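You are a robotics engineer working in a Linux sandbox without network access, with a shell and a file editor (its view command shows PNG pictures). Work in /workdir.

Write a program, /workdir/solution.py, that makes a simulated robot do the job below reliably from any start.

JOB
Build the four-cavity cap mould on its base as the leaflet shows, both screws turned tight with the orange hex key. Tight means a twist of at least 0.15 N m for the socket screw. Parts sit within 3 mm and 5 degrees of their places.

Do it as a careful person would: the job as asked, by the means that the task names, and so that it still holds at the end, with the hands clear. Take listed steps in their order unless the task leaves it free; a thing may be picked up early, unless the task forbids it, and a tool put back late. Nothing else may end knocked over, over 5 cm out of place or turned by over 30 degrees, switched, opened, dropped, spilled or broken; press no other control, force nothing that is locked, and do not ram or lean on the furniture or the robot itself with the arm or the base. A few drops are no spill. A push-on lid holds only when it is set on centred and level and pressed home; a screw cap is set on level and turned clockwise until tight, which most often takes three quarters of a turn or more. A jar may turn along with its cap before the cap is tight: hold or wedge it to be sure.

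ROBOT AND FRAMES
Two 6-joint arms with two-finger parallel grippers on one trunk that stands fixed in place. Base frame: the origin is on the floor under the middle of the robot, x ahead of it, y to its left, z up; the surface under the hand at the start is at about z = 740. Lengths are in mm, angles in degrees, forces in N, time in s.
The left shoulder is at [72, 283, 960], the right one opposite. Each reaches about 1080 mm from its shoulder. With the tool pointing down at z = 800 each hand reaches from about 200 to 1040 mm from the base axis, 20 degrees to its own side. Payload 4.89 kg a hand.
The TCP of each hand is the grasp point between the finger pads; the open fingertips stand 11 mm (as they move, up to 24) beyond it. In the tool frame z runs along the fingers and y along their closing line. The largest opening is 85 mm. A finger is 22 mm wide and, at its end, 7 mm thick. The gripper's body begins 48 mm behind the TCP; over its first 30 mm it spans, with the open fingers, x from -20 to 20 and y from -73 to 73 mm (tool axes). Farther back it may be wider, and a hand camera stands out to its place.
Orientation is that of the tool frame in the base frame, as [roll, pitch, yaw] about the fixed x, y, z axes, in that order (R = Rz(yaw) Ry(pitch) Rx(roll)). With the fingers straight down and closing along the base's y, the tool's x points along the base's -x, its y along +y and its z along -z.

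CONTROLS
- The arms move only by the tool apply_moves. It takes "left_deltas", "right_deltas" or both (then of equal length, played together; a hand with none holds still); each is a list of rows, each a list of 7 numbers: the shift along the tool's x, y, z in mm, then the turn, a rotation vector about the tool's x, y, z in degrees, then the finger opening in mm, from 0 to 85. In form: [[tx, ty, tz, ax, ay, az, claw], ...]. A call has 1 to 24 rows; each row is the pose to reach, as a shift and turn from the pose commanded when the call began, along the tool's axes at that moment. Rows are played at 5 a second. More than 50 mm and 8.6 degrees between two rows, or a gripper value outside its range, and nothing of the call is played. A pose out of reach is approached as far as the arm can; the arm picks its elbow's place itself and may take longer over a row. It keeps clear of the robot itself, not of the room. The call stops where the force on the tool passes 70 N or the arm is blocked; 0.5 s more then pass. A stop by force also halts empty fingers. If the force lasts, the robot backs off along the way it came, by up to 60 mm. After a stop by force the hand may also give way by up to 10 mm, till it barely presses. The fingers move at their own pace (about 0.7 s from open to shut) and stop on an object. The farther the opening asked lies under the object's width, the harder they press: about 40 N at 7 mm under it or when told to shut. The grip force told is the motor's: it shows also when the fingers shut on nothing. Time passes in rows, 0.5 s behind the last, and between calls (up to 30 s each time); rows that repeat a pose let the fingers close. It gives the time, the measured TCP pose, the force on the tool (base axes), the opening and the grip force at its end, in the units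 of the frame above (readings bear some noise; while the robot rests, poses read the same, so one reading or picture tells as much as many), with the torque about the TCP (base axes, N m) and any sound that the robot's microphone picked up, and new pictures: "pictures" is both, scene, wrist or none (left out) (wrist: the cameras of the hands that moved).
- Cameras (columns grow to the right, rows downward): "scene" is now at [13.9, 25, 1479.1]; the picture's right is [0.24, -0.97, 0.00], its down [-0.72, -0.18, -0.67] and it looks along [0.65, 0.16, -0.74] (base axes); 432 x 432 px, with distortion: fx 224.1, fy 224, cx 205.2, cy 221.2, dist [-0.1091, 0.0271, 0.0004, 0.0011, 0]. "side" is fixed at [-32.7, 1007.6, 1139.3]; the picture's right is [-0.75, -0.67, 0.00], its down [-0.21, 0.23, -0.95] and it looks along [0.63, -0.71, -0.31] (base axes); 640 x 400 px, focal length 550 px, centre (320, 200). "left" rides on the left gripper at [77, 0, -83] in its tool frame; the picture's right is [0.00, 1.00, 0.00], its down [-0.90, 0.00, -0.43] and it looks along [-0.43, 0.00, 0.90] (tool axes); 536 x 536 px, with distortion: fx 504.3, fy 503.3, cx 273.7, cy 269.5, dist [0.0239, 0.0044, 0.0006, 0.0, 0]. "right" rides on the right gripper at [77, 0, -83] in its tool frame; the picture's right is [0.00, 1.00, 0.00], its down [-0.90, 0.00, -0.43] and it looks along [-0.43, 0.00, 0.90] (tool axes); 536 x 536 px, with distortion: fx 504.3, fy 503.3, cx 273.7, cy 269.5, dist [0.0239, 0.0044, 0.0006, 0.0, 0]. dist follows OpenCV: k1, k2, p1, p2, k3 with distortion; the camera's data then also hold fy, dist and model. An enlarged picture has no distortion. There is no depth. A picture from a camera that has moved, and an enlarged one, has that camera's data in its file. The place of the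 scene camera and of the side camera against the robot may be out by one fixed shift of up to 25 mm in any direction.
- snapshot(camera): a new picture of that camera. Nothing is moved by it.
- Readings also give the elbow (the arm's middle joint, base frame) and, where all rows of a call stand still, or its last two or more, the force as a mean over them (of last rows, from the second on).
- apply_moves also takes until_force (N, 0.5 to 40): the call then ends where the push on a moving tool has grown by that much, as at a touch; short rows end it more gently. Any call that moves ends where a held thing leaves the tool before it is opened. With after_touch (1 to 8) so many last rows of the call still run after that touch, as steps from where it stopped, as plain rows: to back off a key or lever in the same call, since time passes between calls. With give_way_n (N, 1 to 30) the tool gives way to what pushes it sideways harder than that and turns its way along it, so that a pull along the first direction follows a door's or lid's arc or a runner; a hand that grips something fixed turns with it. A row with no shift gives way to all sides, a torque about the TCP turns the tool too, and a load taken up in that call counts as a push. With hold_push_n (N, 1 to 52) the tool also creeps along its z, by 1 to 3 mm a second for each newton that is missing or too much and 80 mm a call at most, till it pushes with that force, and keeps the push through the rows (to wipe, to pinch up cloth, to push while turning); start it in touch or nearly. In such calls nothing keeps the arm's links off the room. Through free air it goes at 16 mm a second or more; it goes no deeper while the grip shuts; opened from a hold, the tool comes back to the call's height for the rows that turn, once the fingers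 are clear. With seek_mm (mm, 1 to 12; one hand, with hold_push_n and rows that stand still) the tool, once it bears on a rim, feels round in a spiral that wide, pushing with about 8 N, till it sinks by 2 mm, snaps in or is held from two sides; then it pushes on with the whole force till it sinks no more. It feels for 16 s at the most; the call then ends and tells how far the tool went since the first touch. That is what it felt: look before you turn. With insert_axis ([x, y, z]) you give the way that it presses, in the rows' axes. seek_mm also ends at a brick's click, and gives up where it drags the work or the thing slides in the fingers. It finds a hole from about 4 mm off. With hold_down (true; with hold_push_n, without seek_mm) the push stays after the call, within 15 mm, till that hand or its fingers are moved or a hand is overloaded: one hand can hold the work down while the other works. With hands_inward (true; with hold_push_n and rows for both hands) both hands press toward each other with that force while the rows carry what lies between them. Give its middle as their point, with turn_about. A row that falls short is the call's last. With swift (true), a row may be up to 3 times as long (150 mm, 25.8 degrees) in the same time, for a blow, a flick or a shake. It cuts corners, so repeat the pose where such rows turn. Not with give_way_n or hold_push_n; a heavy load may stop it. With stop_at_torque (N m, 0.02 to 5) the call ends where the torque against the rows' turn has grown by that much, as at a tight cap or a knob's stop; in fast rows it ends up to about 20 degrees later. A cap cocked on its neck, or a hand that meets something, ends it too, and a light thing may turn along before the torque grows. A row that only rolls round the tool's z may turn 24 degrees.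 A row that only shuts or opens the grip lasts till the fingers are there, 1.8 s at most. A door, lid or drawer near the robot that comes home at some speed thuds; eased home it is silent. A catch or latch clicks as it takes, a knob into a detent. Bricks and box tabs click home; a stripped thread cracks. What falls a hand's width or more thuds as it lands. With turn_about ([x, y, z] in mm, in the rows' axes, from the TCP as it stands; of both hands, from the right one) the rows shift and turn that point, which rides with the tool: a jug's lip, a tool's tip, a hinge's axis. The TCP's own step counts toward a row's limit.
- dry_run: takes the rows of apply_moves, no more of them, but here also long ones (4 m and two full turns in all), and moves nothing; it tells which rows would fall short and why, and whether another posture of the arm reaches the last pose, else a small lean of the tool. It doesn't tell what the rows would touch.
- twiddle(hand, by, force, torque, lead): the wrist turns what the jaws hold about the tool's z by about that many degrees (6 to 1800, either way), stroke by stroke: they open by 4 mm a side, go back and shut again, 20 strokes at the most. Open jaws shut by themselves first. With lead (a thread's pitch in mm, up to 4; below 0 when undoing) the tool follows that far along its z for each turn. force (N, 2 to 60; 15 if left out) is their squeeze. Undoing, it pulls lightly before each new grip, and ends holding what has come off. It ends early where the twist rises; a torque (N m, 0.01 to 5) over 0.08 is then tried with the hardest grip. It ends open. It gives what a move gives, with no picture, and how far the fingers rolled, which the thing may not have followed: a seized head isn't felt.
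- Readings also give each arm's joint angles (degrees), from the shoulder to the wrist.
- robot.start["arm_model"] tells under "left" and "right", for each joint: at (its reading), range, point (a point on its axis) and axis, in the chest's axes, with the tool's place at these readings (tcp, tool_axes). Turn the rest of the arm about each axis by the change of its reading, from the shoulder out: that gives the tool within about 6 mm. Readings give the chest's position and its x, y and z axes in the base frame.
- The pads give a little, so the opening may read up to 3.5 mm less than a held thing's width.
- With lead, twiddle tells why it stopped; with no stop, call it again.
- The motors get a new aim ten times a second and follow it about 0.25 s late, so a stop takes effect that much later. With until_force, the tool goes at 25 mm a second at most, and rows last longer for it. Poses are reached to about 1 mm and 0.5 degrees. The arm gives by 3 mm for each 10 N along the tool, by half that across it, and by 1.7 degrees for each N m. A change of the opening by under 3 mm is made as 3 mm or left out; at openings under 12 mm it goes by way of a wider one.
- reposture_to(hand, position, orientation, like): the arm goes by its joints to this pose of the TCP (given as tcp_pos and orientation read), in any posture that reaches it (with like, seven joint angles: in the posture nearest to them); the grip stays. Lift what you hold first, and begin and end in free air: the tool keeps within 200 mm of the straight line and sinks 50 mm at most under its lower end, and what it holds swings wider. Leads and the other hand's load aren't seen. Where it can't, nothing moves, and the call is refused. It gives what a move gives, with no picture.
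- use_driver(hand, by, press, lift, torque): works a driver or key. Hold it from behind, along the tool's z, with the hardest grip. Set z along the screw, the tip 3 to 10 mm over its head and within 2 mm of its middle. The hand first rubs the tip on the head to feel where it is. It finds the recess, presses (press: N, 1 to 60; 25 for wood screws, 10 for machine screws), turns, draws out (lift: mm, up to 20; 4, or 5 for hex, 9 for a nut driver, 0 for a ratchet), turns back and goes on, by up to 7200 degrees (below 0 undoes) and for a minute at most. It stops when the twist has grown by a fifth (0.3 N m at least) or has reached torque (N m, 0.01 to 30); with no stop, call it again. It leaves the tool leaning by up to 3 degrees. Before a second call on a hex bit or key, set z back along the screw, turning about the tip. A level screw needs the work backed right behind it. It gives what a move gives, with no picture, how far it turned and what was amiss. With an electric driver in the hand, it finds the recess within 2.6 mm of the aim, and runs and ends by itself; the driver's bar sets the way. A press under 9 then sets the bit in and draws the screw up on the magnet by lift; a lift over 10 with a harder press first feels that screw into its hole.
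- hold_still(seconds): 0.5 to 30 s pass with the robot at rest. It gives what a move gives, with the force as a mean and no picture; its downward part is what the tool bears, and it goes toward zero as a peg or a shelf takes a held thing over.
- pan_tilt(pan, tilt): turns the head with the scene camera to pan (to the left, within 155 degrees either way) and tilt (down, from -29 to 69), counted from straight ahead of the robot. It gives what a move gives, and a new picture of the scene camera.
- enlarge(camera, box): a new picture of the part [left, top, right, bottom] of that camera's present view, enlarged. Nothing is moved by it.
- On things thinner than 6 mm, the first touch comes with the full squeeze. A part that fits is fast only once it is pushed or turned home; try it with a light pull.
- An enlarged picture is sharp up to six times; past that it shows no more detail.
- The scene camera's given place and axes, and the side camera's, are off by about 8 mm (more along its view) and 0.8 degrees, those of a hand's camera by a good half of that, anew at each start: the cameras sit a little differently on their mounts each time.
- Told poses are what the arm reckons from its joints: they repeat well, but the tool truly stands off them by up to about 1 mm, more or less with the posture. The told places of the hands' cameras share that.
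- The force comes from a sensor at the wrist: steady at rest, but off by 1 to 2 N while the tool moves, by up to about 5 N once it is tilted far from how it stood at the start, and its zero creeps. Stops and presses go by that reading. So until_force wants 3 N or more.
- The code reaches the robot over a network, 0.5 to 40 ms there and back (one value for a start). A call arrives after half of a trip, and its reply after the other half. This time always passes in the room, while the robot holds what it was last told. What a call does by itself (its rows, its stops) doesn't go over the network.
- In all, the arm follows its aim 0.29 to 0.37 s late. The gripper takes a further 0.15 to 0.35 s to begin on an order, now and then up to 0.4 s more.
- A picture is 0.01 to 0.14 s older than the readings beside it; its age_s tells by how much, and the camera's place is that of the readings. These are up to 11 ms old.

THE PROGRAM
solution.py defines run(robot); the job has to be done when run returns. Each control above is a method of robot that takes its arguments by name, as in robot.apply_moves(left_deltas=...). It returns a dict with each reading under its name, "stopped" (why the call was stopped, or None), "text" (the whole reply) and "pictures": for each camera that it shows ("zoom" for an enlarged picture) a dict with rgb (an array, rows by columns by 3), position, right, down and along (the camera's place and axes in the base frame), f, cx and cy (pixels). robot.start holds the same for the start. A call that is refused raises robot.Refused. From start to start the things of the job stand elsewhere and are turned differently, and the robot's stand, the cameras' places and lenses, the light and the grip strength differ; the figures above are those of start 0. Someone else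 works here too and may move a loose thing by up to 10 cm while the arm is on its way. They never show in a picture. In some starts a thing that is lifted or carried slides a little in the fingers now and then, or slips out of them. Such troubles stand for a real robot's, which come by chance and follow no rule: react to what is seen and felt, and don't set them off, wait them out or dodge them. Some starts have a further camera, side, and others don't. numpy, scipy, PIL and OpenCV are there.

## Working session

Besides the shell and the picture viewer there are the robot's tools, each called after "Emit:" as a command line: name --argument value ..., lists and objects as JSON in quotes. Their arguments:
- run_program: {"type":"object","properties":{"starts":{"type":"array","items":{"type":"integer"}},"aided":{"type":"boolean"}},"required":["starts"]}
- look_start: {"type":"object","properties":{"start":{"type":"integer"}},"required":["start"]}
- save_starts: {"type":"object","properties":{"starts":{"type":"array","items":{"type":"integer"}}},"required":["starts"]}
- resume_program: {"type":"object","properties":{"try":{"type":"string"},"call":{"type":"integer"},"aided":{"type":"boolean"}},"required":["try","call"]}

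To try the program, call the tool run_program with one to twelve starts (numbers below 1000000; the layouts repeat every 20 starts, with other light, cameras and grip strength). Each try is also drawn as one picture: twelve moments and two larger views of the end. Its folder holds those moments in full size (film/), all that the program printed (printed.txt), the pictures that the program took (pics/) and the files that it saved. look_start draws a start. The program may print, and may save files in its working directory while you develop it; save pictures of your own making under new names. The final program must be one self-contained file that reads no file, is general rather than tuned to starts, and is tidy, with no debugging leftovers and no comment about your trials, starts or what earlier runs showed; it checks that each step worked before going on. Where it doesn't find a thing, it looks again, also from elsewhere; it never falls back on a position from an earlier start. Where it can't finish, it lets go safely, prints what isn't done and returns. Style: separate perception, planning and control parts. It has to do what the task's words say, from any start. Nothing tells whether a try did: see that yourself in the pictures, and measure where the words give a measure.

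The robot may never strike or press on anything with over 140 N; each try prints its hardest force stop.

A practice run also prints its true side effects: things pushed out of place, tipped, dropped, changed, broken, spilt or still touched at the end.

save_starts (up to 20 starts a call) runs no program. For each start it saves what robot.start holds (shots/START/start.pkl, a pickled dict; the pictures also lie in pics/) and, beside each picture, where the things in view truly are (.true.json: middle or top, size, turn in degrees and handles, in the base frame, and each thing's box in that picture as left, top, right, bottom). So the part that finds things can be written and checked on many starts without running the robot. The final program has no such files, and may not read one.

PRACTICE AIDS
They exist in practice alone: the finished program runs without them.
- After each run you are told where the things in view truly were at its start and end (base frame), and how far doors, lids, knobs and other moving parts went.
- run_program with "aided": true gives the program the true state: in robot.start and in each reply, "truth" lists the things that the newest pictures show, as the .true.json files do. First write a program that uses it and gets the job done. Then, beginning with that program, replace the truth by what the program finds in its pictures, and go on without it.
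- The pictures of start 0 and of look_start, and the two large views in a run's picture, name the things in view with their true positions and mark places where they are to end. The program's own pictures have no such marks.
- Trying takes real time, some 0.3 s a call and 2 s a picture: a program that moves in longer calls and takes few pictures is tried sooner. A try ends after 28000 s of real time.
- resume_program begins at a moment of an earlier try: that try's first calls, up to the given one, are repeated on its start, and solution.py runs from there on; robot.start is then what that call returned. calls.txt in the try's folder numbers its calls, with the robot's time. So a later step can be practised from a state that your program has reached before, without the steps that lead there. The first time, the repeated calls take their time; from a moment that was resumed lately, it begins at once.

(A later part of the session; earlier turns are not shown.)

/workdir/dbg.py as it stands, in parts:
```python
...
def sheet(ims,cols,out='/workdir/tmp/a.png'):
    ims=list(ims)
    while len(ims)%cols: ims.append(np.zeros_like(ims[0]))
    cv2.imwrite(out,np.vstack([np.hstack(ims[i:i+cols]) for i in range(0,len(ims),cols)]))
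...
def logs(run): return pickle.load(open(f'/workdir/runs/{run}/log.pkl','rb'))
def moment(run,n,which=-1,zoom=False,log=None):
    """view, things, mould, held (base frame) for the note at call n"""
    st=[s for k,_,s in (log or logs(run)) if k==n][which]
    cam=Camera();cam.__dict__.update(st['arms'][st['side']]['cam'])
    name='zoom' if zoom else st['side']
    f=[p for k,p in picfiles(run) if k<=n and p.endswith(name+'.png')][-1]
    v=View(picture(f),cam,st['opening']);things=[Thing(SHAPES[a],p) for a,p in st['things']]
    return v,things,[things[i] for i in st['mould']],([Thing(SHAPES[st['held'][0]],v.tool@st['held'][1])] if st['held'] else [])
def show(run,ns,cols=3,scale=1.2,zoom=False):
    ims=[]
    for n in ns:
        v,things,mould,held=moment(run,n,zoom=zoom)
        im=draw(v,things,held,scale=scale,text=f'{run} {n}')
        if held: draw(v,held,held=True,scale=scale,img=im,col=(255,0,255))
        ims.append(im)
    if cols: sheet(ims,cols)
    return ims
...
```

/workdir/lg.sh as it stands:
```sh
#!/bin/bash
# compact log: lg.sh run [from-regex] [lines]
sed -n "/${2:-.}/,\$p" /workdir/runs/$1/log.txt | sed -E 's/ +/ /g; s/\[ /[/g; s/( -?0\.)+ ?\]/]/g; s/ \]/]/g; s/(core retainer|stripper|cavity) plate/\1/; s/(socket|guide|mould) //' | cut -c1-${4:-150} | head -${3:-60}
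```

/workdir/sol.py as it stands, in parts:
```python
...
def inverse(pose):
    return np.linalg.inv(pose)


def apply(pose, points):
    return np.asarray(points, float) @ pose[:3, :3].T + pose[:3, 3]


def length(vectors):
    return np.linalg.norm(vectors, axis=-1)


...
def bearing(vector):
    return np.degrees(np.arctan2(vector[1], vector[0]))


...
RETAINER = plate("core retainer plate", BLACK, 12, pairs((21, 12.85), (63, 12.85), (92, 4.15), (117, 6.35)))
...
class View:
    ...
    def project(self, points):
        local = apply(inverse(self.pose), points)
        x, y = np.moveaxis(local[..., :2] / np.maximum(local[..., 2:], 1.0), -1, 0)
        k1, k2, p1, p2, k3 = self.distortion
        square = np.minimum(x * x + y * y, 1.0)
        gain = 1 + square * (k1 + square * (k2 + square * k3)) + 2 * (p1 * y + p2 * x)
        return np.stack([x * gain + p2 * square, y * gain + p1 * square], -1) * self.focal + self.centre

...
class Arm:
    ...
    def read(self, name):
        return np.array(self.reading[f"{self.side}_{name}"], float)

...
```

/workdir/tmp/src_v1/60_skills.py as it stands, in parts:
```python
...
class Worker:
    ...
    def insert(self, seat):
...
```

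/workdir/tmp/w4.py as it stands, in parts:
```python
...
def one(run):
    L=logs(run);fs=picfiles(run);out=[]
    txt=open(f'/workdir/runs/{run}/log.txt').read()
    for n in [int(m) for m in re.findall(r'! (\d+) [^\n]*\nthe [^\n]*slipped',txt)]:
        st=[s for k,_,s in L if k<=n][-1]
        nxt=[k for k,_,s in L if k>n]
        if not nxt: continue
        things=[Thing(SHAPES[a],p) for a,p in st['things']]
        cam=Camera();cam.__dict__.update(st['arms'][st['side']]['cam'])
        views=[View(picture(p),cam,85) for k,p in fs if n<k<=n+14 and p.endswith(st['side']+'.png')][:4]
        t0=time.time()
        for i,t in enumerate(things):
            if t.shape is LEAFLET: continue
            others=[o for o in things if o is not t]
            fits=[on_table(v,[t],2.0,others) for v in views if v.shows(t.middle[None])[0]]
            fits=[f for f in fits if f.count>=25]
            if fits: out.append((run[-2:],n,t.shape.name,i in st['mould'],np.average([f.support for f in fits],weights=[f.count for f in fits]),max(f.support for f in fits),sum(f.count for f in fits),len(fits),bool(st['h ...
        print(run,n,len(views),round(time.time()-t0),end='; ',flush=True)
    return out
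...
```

View /workdir/tmp/a.png

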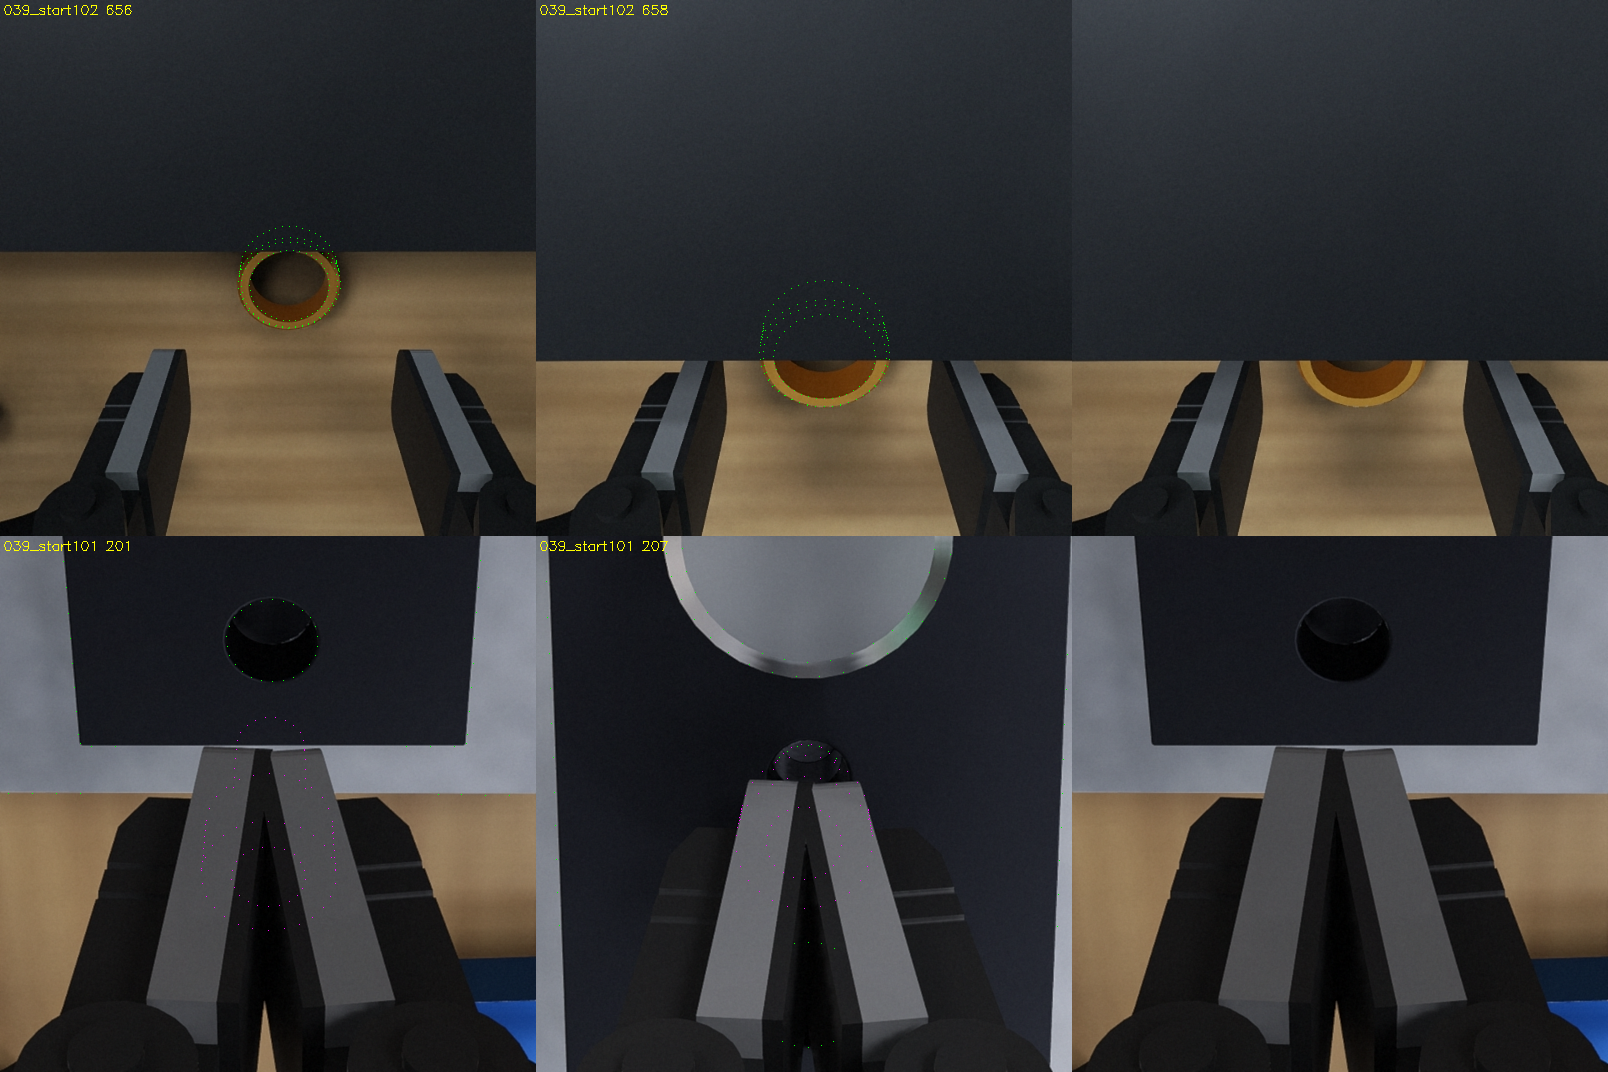

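```bash
cd /workdir && python3 - <<'E'
from dbg import *
for n,v,s in logs('039_start101'):
    if 190<n<215: print(n,v,s['opening'])
E
sed -n 195,201p runs/039_start101/calls.txt | cut -c1-260; grep -n "" runs/039_start101/log.txt | sed -n '/#12/,/#13/p' | cut -d: -f2- | sed -E 's/ +/ /g' | grep -v -E "refit|own|grasp|examine|closer" | cut -c1-120
```

```text
192 ('refit',) 29.1
194 ('refit',) 29.1
200 ('refit',) 6.8
200 ('trim',) 6.8
201 ('hold',) 6.8
207 ('hold',) 6.8
209 ('hold',) 6.8
212 ('hold',) 6.8
195 366.6 s apply_moves
196 368.1 s apply_moves
197 369.3 s apply_moves
198 370.1 s dry_run
199 374.3 s apply_moves
200 374.4 s snapshot
201 374.8 s enlarge
#12 fit the guide pillar call 623 t 1290.5 left
 626 trim guide pillar 0.66/75 [ 0.56 0.29 0. 0.2 -0.3 0. ]
 628 trim guide pillar 0.71/75 [-0.28 -0.06 0. 0.05 0.12 0. ]
 634 trim core retainer plate 0.81/95 [0.82 0.16 0. 0. 0. 0.09]
 635 hold guide pillar 0.64/103 [-0.04 0.06 0. -0.33 0.16 0. ] 0.66/103 [-0.83 0.07 0.93 -0.34 0.52 0. ]
 640 touch 19.90 [-0.9 -1.6 0.8] [ 0.42 -0.69]
 641 touch 19.90 [-0.4 -2. 0.3] [ 0.42 -0.39]
 642 seek 18.04 [ 5.22 -2.39]
 643 touch 18.25 [-0.5 -1.4 0.3] [ 5.42 -2.49]
 644 seek 16.43 [ 4.52 -3.49]
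 645 touch 16.41 [-0.3 -1.4 0.5] [ 4.22 -3.79]
 646 seek 14.94 [ 4.72 -5.49]
 647 touch 14.93 [ 0.5 -4.1 0.1] [ 4.92 -5.19]
 651 press 19.36
 652 press seek 18.96
the guide pillar does not go home; trying again
 703 trim core retainer plate 0.80/93 [ 0.2 -0.25 0. 0. 0. 0.13]
 704 hold guide pillar 0.69/103 [ 0.21 -0.01 0.04 -0.47 0.02 0. ] 0.68/103 [-0.79 0.08 1.22 -0.4 0.46 0. ]
 709 touch 20.03 [-0.9 -2.1 0.7] [-0.2 -0.32]
 710 touch 20.03 [-0.3 -2.1 0.7] [-0. -0.42]
 711 seek 17.74 [ 1. -0.52]
 712 touch 17.84 [-0.6 -1. 0.4] [ 0.9 -0.62]
 713 seek 15.63 [ 0.1 -2.32]
 714 touch 15.73 [-1. -2.5 0.2] [ 0.4 -2.12]
 715 seek 14.18 [ 2.8 -3.52]
 716 touch 14.08 [-5.9 -0.1 3.6] [ 2.8 -4.42]
 720 press 18.87
 ! 721 the left tool went since the first touch: [-2.0, 0.4, 0.3] | stopped in row 4 (left hand): the held thing left th
 721 press seek 18.97
the guide pillar does not go home; trying again
 772 trim core retainer plate 0.83/93 [-0.06 -0.2 0. 0. 0. 0.05]
 773 hold guide pillar 0.66/103 [ 0.25 0.23 0.02 0.29 -0.23 0. ] 0.69/103 [-1.34 0.12 1.89 0.21 0.49 0. ]
 778 touch 20.22 [-0.1 -2.4 0.8] [ 0.16 -0.36]
 779 touch 20.22 [ 0.1 -2.7 0.7] [ 0.16 -0.46]
 780 seek 17.82 [-1.14 -0.96]
 781 touch 17.82 [-0.5 -2.7 0.4] [-0.84 -1.16]
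 782 seek 16.02 [-1.94 -3.96]
 783 touch 16.02 [ 4.7 -2.8 -0.8] [-1.94 -3.96]
 784 seek 15.57 [ 3.56 -6.26]
 785 touch 15.47 [ 0.6 -0.9 -0.2] [ 3.96 -6.16]
 789 press 18.24
 790 press seek 6.74
the guide pillar does not go home; trying again
 840 trim core retainer plate 0.83/91 [-0.1 -0.14 0. 0. 0. -0.04]
 841 hold guide pillar 0.66/103 [-0.05 0.19 -0.03 0.21 -0.77 0. ] 0.69/103 [-0.86 0.23 0.92 0.25 -0.46 0. ]
 846 touch 19.25 [-0.8 -3.1 -0.1] [-0.82 -0.17]
 847 touch 19.05 [-0.8 -2.6 0.9] [-0.52 -0.07]
 848 seek -0.12 [ 0.28 -0.17]
 849 touch -0.12 [-0.1 -2.2 0.4] [ 0.28 -0.17]
 852 trim guide pillar 0.62/73 [0.47 0.48 0.01 0. 0. 0. ]
#12 fit the guide pillar call 852 t 1794.8 left
#13 fit the stripper plate call 852 t 1794.8 left
```

```bash
cd /workdir && for s in 100 103 105; do echo == $s; ./lg.sh 039_start$s '^#18' 200 | sed '/^#19/,$d' | grep -E "hold|touch|caught|seek|trim pillar"; done
```

```text
== 100
 643 trim pillar 0.79/66 [-0.32 1.]
 646 trim pillar 0.71/67 [-0.22 1.02]
 649 hold cavity 0.94/82 [0.25 0.02 -0.01 0.08 0.04 -0.17] 0.94/82 [0.27 0.02 -0.03 0.08 0.02 -0.17]
 655 hold cavity 0.91/82 [0.3 0.04 -0.18 0.02 0.76 0.01] 0.90/82 [0.48 0.08 -0.39 -0.09 0.6 -0.03]
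the cavity caught at one end; trying again
 659 trim pillar 0.83/63 [0.04 -0.2]
 662 trim pillar 0.72/67 [0.39 -0.22 -0.01]
 665 hold cavity 0.41/84 [0.26 -1.42 0.12 -0.04 0.34 -0.12] 0.95/86 [-0.12 -0.06 4.68 -0.06 -0.8 0.27]
 671 hold cavity 0.86/86 [0.2 -0.11 -0.17 0.27 0.37 -0.14] 0.85/86 [0.34 -0.13 -0.35 0.32 0.22 -0.12]
 672 touch 0.29 [0.4 -0.4 -7.2] [0.09 0.32]
== 103
 516 trim pillar 0.78/65 [0.55 0.24]
 519 trim pillar 0.73/67 [-0.41 -0.96]
 522 hold cavity 0.94/80 [0.13 0.13 0.22 -0.03 -0.03 0.03] 0.94/80 [0.05 0.13 0.34 -0.02 0.09 0.03]
 528 hold cavity 0.89/80 [0.07 -0.03 0.1 0.06 0.78 0.25] 0.89/80 [0.05 -0.02 0.13 0.04 0.86 0.26]
the cavity caught at one end; trying again
 532 trim pillar 0.80/63 [-0.25 -0.2]
 535 trim pillar 0.74/67 [0.02 0.15]
 538 hold cavity 0.95/80 [-0.19 0.02 0.04 -0.02 -0.63 -0.24] 0.95/80 [-0.19 0.02 0.05 -0.02 -0.63 -0.24]
 544 hold cavity 0.88/80 [0.05 -0.03 0.02 0.06 0.35 0.13] 0.89/80 [0.09 -0.02 -0.01 0.03 0.41 0.15]
 545 touch 0.12 [0.3 0.9 -8.4] [0.45 -0.06]
== 105
 817 trim pillar 0.71/67 [-0.18 -1.61]
 820 trim pillar 0.76/64 [-0.16 -0.09]
 823 hold cavity 0.93/82 [-0.04 -0.09 -0.23 0.01 0.36 -0.03] 0.94/78 [0.01 -0.09 -0.29 -0.01 0.32 -0.04]
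 829 hold cavity 0.87/84 [0.25 -0.01 -0.09 0.01 0.95 0.38] 0.89/80 [0.39 0.04 -0.24 -0.1 0.97 0.38]
the cavity caught at one end; trying again
 833 trim pillar 0.71/67 [-0.48 -0.18 0.01]
 836 trim pillar 0.77/66 [0.08 0.23]
 839 hold cavity 0.92/82 [-0.2 0. 0.04 -0.01 -0.97 -0.38] 0.92/82 [-0.21 0. 0.04 0. -0.98 -0.38]
 845 hold cavity 0.87/83 [0.19 0.01 -0.05 -0.02 0.87 0.33] 0.89/80 [0.28 0.05 -0.15 -0.1 0.9 0.33]
the cavity caught at one end; trying again
 849 hold cavity 0.93/82 [-0.18 0.03 0.08 -0.01 -0.78 -0.37] 0.93/82 [-0.21 0.03 0.11 -0.02 -0.76 -0.37]
 879 trim pillar 0.72/67 [-0.08 -0.03]
 882 trim pillar 0.76/64 [0.09 -0.52]
 885 hold cavity 0.95/82 [0.46 -0.11 -0.18 -0.04 0.39 -0.13] 0.95/82 [0.5 -0.11 -0.23 -0.07 0.35 -0.13]
 891 hold cavity 0.87/80 [-0.03 -0.04 0.04 0.04 -0.05] 0.87/80 [-0.04 -0.04 0.05 0.04 -0.03]
 892 touch 0.54 [0.4 0.5 -8.9] [0.17 0.12]
```

```bash
cd /workdir && cat > tmp/pil.py <<'E'
import sys,re; sys.path.insert(0,'/workdir')
from dbg import *
import os
for d in sorted(glob.glob('/workdir/runs/'+sys.argv[1]+'*')):
    run=os.path.basename(d)
    try: L=logs(run)
    except Exception: continue
    lines=open(d+'/log.txt').read().split('\n');out=[]
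    for i,l in enumerate(lines):
        if 'hold guide pillar' in l and 'touch' in lines[i+1]:
            n=int(l.split()[0]);st=[s for k,_,s in L if k==n][-1]
            T={a:p for a,p in st['things']};B,R=T['mould base'],T['core retainer plate']
            tool=st['arms'][st['side']]['commanded'];x=np.sign(apply(inverse(B),tool[:3,3])[0])*117
            h=apply(inverse(B)@R,[[117,0,0],[-117,0,0]]);h=h[np.abs(h[:,0]-x).argmin()]
            out.append(f"{(h[:2]-[x,0]).round(1)} {lines[i+1].split()[2]}")
    print(run,' | '.join(out))
E
python3 tmp/pil.py 039; python3 tmp/pil.py 036;python3 tmp/pil.py 037
```

```text
039_start100 [-0.   0.3] 0.17 | [-1.   0.2] 0.28
039_start101 [-0.5  1.7] 19.71 | [-0.4  1.5] 19.05 | [-0.6  1.3] 18.67 | [ 0.2 -1.8] 19.90 | [ 0.4 -1.6] 20.03 | [ 0.3 -1.5] 20.22 | [ 0.2 -1.3] 19.25
039_start102 [0.3 0.8] -0.10 | [-0.4 -1.1] 18.28
039_start103 [1.2 0.6] 0.04 | [ 0.1 -0.9] -0.15
039_start104 [-0.1 -1.1] 18.79 | [0.4 0.7] -0.24
039_start105 [-0.1 -0.2] 0.37 | [0.8 0.1] -0.11
039_start106 [ 0.6 -0.7] 0.05 | [0.  0.4] 0.06
039_start107 [0.4 0. ] 0.15 | [-0.2  0.1] 0.23
039_start108 [0.9 0. ] 0.11 | [ 0.2 -0.5] -0.10
039_start109 [-0.3 -0.8] 0.04 | [ 0.1 -0.1] 0.14
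039_start110 [0.5 1.2] 18.68 | [-0.4 -0.9] 2.17
039_start111 [-0.   0.2] -0.01 | [0.4 0.4] -0.05
036_start79 
037_start79 
```

```bash
cd /workdir && python3 - <<'E'
from dbg import *
ims=[]
for run,n in [('039_start101',475),('039_start101',634),('039_start101',703),('039_start108',None),('039_start104',380),('039_start109',None)]:
    if n is None: n=[int(l.split()[0])-1 for l in open(f'runs/{run}/log.txt') if 'hold guide pillar' in l][0]
    v,things,mould,held=moment(run,n)
    R=[t for t in mould if t.shape is RETAINER][0]
    hs=apply(R.pose,[[117,0,12],[-117,0,12]]);h=hs[length(hs-v.tool[:3,3]).argmin()]
    c=v.project(h).astype(int)
    im=cv2.resize(cv2.copyMakeBorder(v.rgb[...,::-1],60,60,60,60,0)[c[1]:c[1]+120,c[0]:c[0]+120],(400,400),interpolation=cv2.INTER_CUBIC)
    im=np.uint8(255*(im/255)**.5);cv2.putText(im,f'{run} {n}',(3,14),0,.45,(0,255,255));ims.append(im)
sheet(ims,3)
E
```

```text
(no output)
```

View /workdir/tmp/a.png

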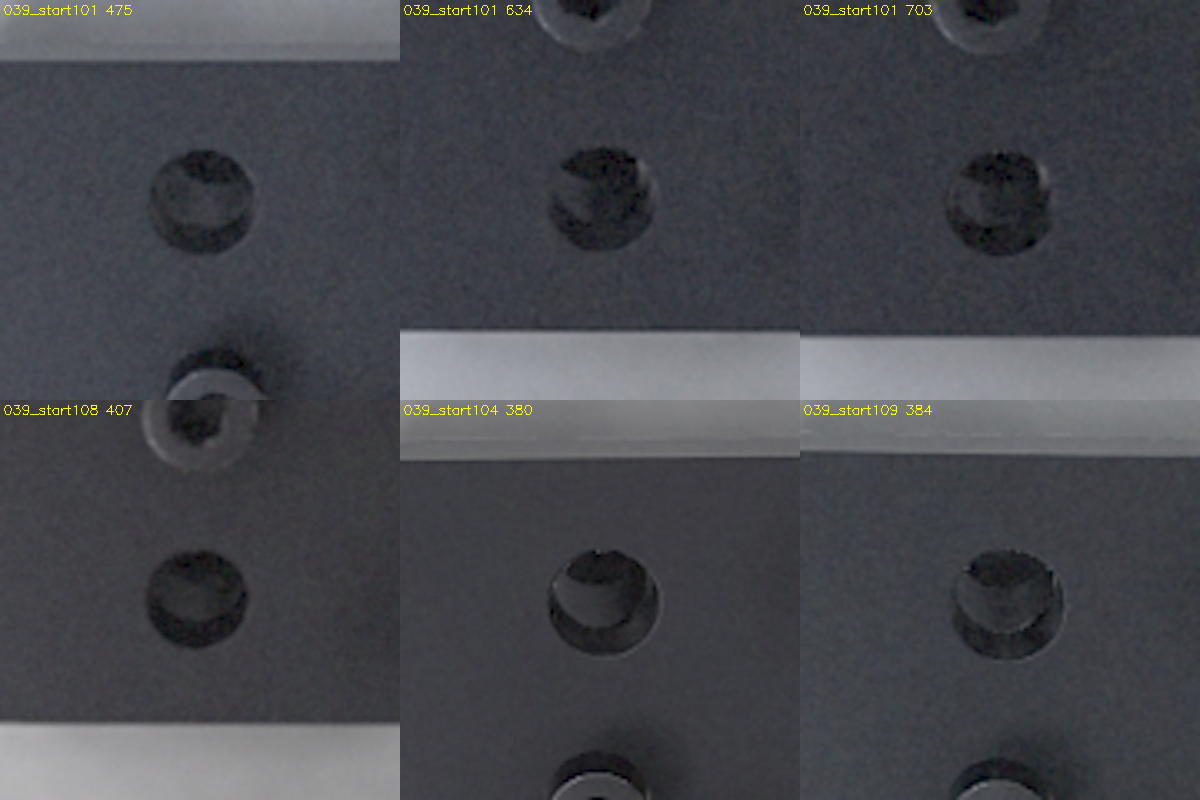

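```bash
cd /workdir && cat > tmp/pil2.py <<'E'
import sys,re; sys.path.insert(0,'/workdir')
from dbg import *
import os
for d in sorted(glob.glob('/workdir/runs/'+sys.argv[1]+'*')):
    run=os.path.basename(d)
    try: L=logs(run)
    except Exception: continue
    lines=open(d+'/log.txt').read().split('\n');out=[];step=''
    for i,l in enumerate(lines):
        if l.startswith('#'): step=l.split()[0]
        if 'trim core retainer' in l:
            n=int(l.split()[0]);st=[s for k,_,s in L if k>n][0]
            T={a:p for a,p in st['things']}
            if 'core retainer plate' not in T: continue
            B,R=T['mould base'],T['core retainer plate']
            M=inverse(B)@R
            if step=='#5':
                C=[apply(inverse(B),p[:3,3]) for a,p in st['things'] if a=='core'];C.sort(key=lambda c:c[0]);out.append(f'cores {bearing(C[-1]-C[0]):+.2f}')
            out.append(f"{step} {(bearing(M[:2,0])+90)%180-90:+.2f}/{M[1,3]:+.1f}")
    print(run[-3:],' '.join(out))
E
python3 tmp/pil2.py 039
```

```text
100 cores -0.25 #5 +0.02/+0.4 #6 +0.07/+0.3 #7 +0.09/+0.1 #8 -0.10/+0.0 #9 +0.14/-0.2 #9 +0.15/-0.3 #11 -0.08/+0.1 #12 -0.08/+0.4
101 cores +0.25 #5 +0.09/-0.1 #6 +0.15/+0.2 #6 +0.57/+0.9 #7 +0.80/-0.1 #8 +1.12/-0.5 #9 +0.84/+0.1 #11 +0.77/+0.1 #11 +0.74/+0.0 #11 +0.72/-0.2 #12 +0.63/-0.5 #12 +0.50/-0.6 #12 +0.45/-0.5 #12 +0.49/-0.3
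102 cores -0.18 #5 -0.50/-0.4 #6 -0.51/-0.1 #7 -0.49/-0.1 #8 -0.54/-0.1 #8 -0.56/-0.2 #9 -0.54/+0.1 #11 -0.45/-0.1 #12 -0.46/-0.1
103 cores -0.08 #5 -0.41/-0.1 #6 -0.36/+0.2 #7 -0.43/-0.1 #8 -0.57/-0.4 #9 -0.19/-0.6 #11 -0.40/-0.2 #12 -0.32/-0.2
104 cores -0.54 #5 -0.51/-0.1 #6 -0.47/-0.2 #7 -0.50/-0.3 #8 -0.20/-0.6 #9 -0.42/-0.1 #11 -0.50/-0.1 #12 -0.50/-0.3
105 cores -0.10 #5 -0.09/+0.2 #6 -0.23/+0.1 #7 -0.13/-0.1 #8 -0.27/+0.2 #9 -0.11/+0.1 #11 -0.17/+0.1 #12 -0.11/-0.1
106 cores +0.14 #5 +0.32/-0.1 #6 +0.32/+0.1 #7 +0.34/-0.0 #8 +0.17/-0.0 #8 +0.15/-0.0 #9 +0.43/-0.6 #11 +0.24/-0.2 #12 +0.27/-0.2
107 cores +0.33 #5 +0.06/+0.1 #6 +0.03/+0.1 #7 -0.01/+0.1 #8 +0.00/+0.3 #9 -0.03/+0.2 #11 -0.01/-0.0 #12 -0.06/+0.2
108 cores -0.15 #5 -0.16/-0.7 #6 -0.19/-0.4 #7 -0.12/-0.3 #8 -0.32/-0.1 #9 +0.02/-0.6 #11 -0.21/-0.4 #12 -0.07/-0.4
109 cores -0.17 #5 -0.25/-0.8 #6 -0.26/-0.6 #7 -0.25/-0.7 #8 +0.09/-0.8 #9 -0.03/-0.2 #11 -0.13/-0.5 #12 -0.15/-0.4
110 cores -0.26 #5 -0.53/+0.1 #6 -0.58/+0.0 #7 -0.58/-0.1 #8 -0.28/+0.8 #9 -0.21/-0.3 #9 -0.17/-0.5 #9 -0.15/-0.5 #11 -0.40/+0.3 #12 -0.46/+0.0
111 cores -0.07 #5 -0.06/-0.4 #6 +0.01/+0.1 #7 -0.08/+0.3 #8 +0.16/-0.1 #9 -0.09/+0.3 #11 +0.02/+0.1 #12 -0.11/+0.2
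```

```bash
cd /workdir && ./lg.sh 039_start102 'slid in' 26 130; echo; ./lg.sh 039_start105 '^#1 ' 170 130 | grep -v -E "refit base|own" | sed '/^#5/,$d'
```

```text
the key has slid in the fingers; trying again
#8 tighten a screw call 379 t 667.1 left
 379 grasp left False 0 3 1.62
 383 refit holder 0.61/378 [-0.28 0.12 0.04 0.02 0. 0.16]
 383 own 0.86/174 [-0.33 0.09 0.05 0.02 0. 0.11]
 383 trim hex key 0.45/102 [-27.57 20.98 6.57 5.77 8.35 -1.95]
the hex key was not seen in the holder; trying again
 414 examine hex key 0.73 [480.06 -294.23 858.58] [511.97 -291.16 804.55] 4.21
#8 tighten a screw call 414 t 724.3 right
 414 grasp left False 0 3 3.10
 421 refit hex key 0.93/77 [-1.68 0.1 0.24 -0.03 0. -0.21]
 423 refit hex key 0.94/69 [0.21 -0.18 -0.03 -0.02 0. -0.15]
 429 refit base 0.53/865 [0.19 -0.28 -0.03]
 429 own 0.72/297 [0.24 -0.24 -0.03]
 429 trim core retainer 0.59/263 [0.04 -0.03 0. 0. 0. 0.03]
 431 tip 0.92/45 [0.62 -0.14] 0.92/45 [0.62 -0.14]
 433 gauge -0.39
 435 hold 0.77/113 [0. 0. 0. 0.1 0.18 0.31]
 435 key [-13.95 -0.15 -117.52 -0.08 8.18 -0.32]
 437 key touch 0.01
 439 stroke 4.01 False [-3. -1.4 9.1] [-0.11 0.29 0.05]
 444 tip 0.92/45 [-0.23 0.01] 0.92/45 [-0.23 0.01]
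 446 key touch 2.35
 448 stroke 3.16 False [-2.5 0.6 9.3] [-0.07 0.17 0.07]
 453 tip 0.92/45 [0.2 -0.05] 0.92/45 [0.2 -0.05]
 455 key touch 1.42

#1 fit the core call 66 t 138.9 left
 66 grasp left False 0 7 1.33
 69 refit core 0.78/193 [-0.35 0.43]
 71 refit core 0.74/194 [0.01 -0.2]
 78 hold core 0.65/193 [1.2 -0.09 0.31 -0.07 -0.52] 0.66/193 [0.75 -0.1 1.05 -0.07 -0.27]
 83 touch 2.37 [0. -0.6 -1.5] [0.17 -0.08]
 84 hold core 0.67/164 [0.14 -0.02 0.16 0.07 0.78] 0.71/107 [-0.32 -0.04 0.83 0.03 1.01]
 85 touch 2.11 [-0.4 0.3 1.1] [0.3 -0.08]
 86 hold core 0.69/164 [-0.09 0. 0.13 0.02 0.11] 0.72/107 [-0.35 0. 0.57 -0.05 0.32]
 87 seek 1.34 [-0.99 -0.57]
 88 touch 1.34 [0.2 -0.1 0.1] [-0.99 -0.57]
 91 trim core 0.59/160 [-0.14 -0.09]
#2 fit the core call 91 t 198.8 left
 91 grasp left False 0 7 1.19
 94 refit core 0.76/194 [-0.23 -0.08]
 96 refit core 0.76/194 [-0.17 -0.02]
 ! 101 stopped in row 5 (left hand): the held thing left the tool; the commanded pose is now the measured one
the core slipped out of the fingers; trying again
 126 examine core 0.40 [403.84 101.07 758.23] [414.15 90.94 753.31] 93.70
 138 closer 0.38 [414.11 90.97 753.3] 92.65
#2 fit the core call 138 t 287.7 left
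 138 grasp left False 0 12 2.07
 142 refit core 0.44/187 [-0.02 0.13 0.01 0.22 0. 0.35]
 144 refit core 0.50/193 [0.36 -0.08 -0.23 -0.27 0. -0.43]
 ! 147 stopped in row 3 (left hand): the held thing left the tool; the commanded pose is now the measured one
the core slipped out of the fingers; trying again
 173 examine core 0.39 [408.28 102.63 758.23] [417.53 94.17 753.65] 95.26
 185 closer 0.40 [417.37 94.04 753.37] 94.20
#2 fit the core call 185 t 378.9 left
 185 grasp left False 0 12 1.95
 189 refit core 0.49/186 [-0.06 0.02 0.04 -0.01 0. -0.02]
 191 refit core 0.61/194 [0.18 -0.39 -0.11 -0.04 0. -0.07]
 197 hold core 0.70/190 [-0.08 -0.2 -0.2 -0.32 -0.09] 0.70/190 [0.29 -0.18 -0.75 -0.38 0.11]
 202 grasp left False 0 7 1.20
 205 refit core 0.76/194 [0.21 0.1]
 207 refit core 0.76/194 [-0.28 0.02]
 214 hold core 0.67/193 [0.06 -0.13 -0.31 -0.04 0.36] 0.69/193 [0.96 -0.08 -1.64 0.02 -0.1]
 219 touch 0.40 [-0.3 -0.3 -1.3] [0.44 0.4]
 222 trim core 0.62/159 [-0.24 0.2]
#3 fit the core call 222 t 436.1 left
 222 grasp left False 0 7 1.17
 225 refit core 0.77/193 [-1.17 -0.08]
 227 refit core 0.74/193 [-0.05 -0.34]
 ! 230 stopped in row 3 (left hand): the held thing left the tool; the commanded pose is now the measured one
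the core slipped out of the fingers; trying again
 255 examine core 0.70 [364.23 -74.37 768.23] [363.8 -74.43 764.6] 0.01
 267 closer 0.71 [363.8 -74.41 764.73] 0.09
#3 fit the core call 267 t 518.4 left
 267 grasp left False 0 7 1.17
 270 refit core 0.78/193 [-0.07]
 272 refit core 0.74/192 [0.07 0.17]
 279 hold core 0.62/193 [-0.01 -0.11 -0.11 -0.15 0.05] 0.61/193 [0.42 -0.1 -0.81 -0.15 -0.27]
 284 touch 0.72 [-0.4 0.1 -1.5] [0.22 -0.3]
 287 trim core 0.66/159 [-0.76 -0.19]
#4 fit the core call 287 t 547.9 left
 287 grasp left False 0 7 1.20
 290 refit core 0.75/194 [-0.96 -0.32 -0.01]
 292 refit core 0.74/193 [-0.11 -0.25]
 299 hold core 0.64/193 [1.11 -0.08 0.24 -0.02 0.17] 0.64/193 [0.75 -0.09 0.84 -0.02 0.45]
 304 touch 7.26 [-0.1 0. -1.8] [-0.16 -0.04]
 305 hold core 0.64/193 [0.29 0.03 0.06 -0.12 1.15] 0.64/193 [0.23 0.02 0.18 -0.08 1.35]
 306 touch 1.90 [-0.6 -1.1] [-0.38 0.16]
 307 hold core 0.67/162 [-0.09 -0.01 0.06 0.08 0.23] 0.68/162 [-0.23 -0.03 0.29 0.1 0.33]
 308 touch 1.84 [-0.2 -0.5 0.8] [-0.25 0.16]
 309 hold core 0.67/162 [-0.01 -0.02 0.04 0.09 0.07] 0.69/107 [-1.29 -0.18 1.37 0.2 -0.87]
 310 seek 2.12 [-1.22 -1.94]
 311 touch 2.42 [-0.1 -0.3 -1.9] [-1.22 -1.94]
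 312 hold core 0.67/165 [-0.28 0.01 0.12 -0.12 -0.34] 0.71/107 [-0.65 -0.04 0.59 0.01 -0.3]
 313 seek 2.08 [-3.51 -1.38]
 314 touch 1.38 [3.4 -1.1 -1.9] [-2.21 -0.68]
 317 trim core 0.63/160 [-0.21 -0.23]
```

```bash
cd /workdir && cat > marg.py <<'E'
import sys,re,glob,collections
D=collections.defaultdict(list)
for r in sys.argv[1:]:
  for f in glob.glob(f'/workdir/runs/{r}_*/log.txt'):
    for l in open(f):
        m=re.match(r'\s+(\d+) (refit|trim|hold|tip|own)\s*([a-z ]*?) ?(\d\.\d\d)/(\d+)(?:.*\] (\d\.\d\d)/)?',l)
        if m: D[m[2]+' '+m[3]].append((max(float(m[4]),float(m[6] or 0)),f.split('/')[-2].replace('_start','.')[1:]+':'+m[1]))
for k,v in sorted(D.items()):
    v.sort();print(f'{k[:22]:22} n{len(v)} med {v[len(v)//2][0]}',' '.join(f'{a}@{b}' for a,b in v[:4]))
E
python3 marg.py 039
```

```text
hold                   n61 med 0.81 0.7@39.102:351 0.73@39.110:390 0.74@39.107:241 0.74@39.107:354
hold cavity plate      n33 med 0.94 0.76@39.106:646 0.8@39.101:1002 0.84@39.108:582 0.84@39.111:546
hold core              n58 med 0.65 0.57@39.109:146 0.58@39.101:103 0.59@39.109:120 0.6@39.103:98
hold core retainer pla n26 med 0.83 0.78@39.100:211 0.79@39.102:286 0.79@39.103:169 0.79@39.107:174
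hold guide bush        n25 med 0.79 0.76@39.100:711 0.76@39.103:560 0.76@39.103:585 0.76@39.105:931
hold guide pillar      n29 med 0.69 0.6@39.107:415 0.62@39.101:544 0.63@39.101:476 0.63@39.105:645
hold hex key           n4 med 0.9 0.89@39.110:384 0.9@39.110:376 0.9@39.110:378 0.93@39.110:386
hold locating ring     n11 med 0.9 0.86@39.107:653 0.88@39.108:670 0.89@39.100:803 0.89@39.106:731
hold socket screw      n31 med 0.69 0.34@39.101:201 0.39@39.101:209 0.39@39.101:212 0.4@39.101:207
hold sprue bush        n12 med 0.77 0.71@39.109:631 0.72@39.100:736 0.75@39.106:711 0.76@39.110:764
hold stripper plate    n24 med 0.79 0.74@39.100:519 0.75@39.100:525 0.76@39.102:625 0.76@39.105:690
hold stripper ring     n46 med 0.87 0.83@39.105:766 0.83@39.105:790 0.83@39.110:665 0.84@39.105:760
own                    n328 med 0.92 0.72@39.102:429 0.72@39.110:382 0.73@39.102:345 0.73@39.107:293
refit cavity plate     n24 med 0.97 0.95@39.105:873 0.96@39.105:809 0.96@39.110:680 0.96@39.110:682
refit core             n113 med 0.76 0.04@39.108:129 0.06@39.100:71 0.44@39.105:142 0.49@39.105:189
refit core retainer pl n28 med 0.9 0.83@39.102:268 0.86@39.101:162 0.86@39.107:154 0.87@39.100:191
refit guide bush       n44 med 0.84 0.79@39.100:704 0.8@39.103:553 0.81@39.100:680 0.81@39.103:578
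refit guide pillar     n10 med 0.64 0.61@39.101:697 0.62@39.101:695 0.62@39.101:764 0.62@39.101:834
refit hex key          n2 med 0.94 0.93@39.102:421 0.94@39.102:423
refit holder           n120 med 0.79 0.61@39.102:383 0.67@39.110:382 0.72@39.110:232 0.73@39.100:727
refit locating ring    n24 med 0.9 0.86@39.100:747 0.87@39.100:749 0.87@39.100:794 0.88@39.101:1079
refit mould base       n220 med 0.79 0.53@39.102:429 0.54@39.102:345 0.58@39.105:562 0.59@39.107:235
refit socket screw     n57 med 0.8 0.17@39.105:370 0.71@39.101:264 0.72@39.101:262 0.74@39.107:207
refit stripper plate   n24 med 0.83 0.78@39.101:858 0.8@39.100:507 0.8@39.103:385 0.8@39.110:559
refit stripper ring    n106 med 0.89 0.39@39.102:658 0.39@39.102:830 0.39@39.102:916 0.39@39.102:959
tip                    n163 med 0.93 0.14@39.110:377 0.14@39.110:385 0.17@39.110:375 0.17@39.110:383
trim cavity plate      n55 med 0.87 0.72@39.109:646 0.73@39.103:629 0.74@39.111:632 0.75@39.105:974
trim core              n72 med 0.62 0.55@39.104:147 0.56@39.109:185 0.57@39.100:188 0.57@39.108:188
trim core retainer pla n95 med 0.8 0.57@39.102:345 0.57@39.105:504 0.59@39.102:429 0.62@39.107:293
trim guide bush        n22 med 0.85 0.82@39.106:698 0.83@39.100:723 0.83@39.103:597 0.84@39.101:1031
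trim guide pillar      n126 med 0.71 0.54@39.110:568 0.59@39.109:398 0.6@39.110:553 0.62@39.101:852
trim hex key           n33 med 0.93 0.45@39.102:383 0.81@39.106:336 0.87@39.100:258 0.87@39.100:260
trim locating ring     n11 med 0.9 0.85@39.100:811 0.88@39.108:678 0.9@39.103:638 0.9@39.104:659
trim socket screw      n24 med 0.61 0.54@39.105:364 0.56@39.104:237 0.57@39.100:255 0.57@39.105:487
trim sprue bush        n33 med 0.63 0.48@39.104:639 0.5@39.109:635 0.51@39.101:1076 0.51@39.108:654
trim stripper plate    n57 med 0.82 0.73@39.107:485 0.75@39.105:711 0.75@39.105:735 0.76@39.107:461
trim stripper ring     n45 med 0.86 0.73@39.108:535 0.77@39.108:487 0.78@39.101:952 0.8@39.105:802
```

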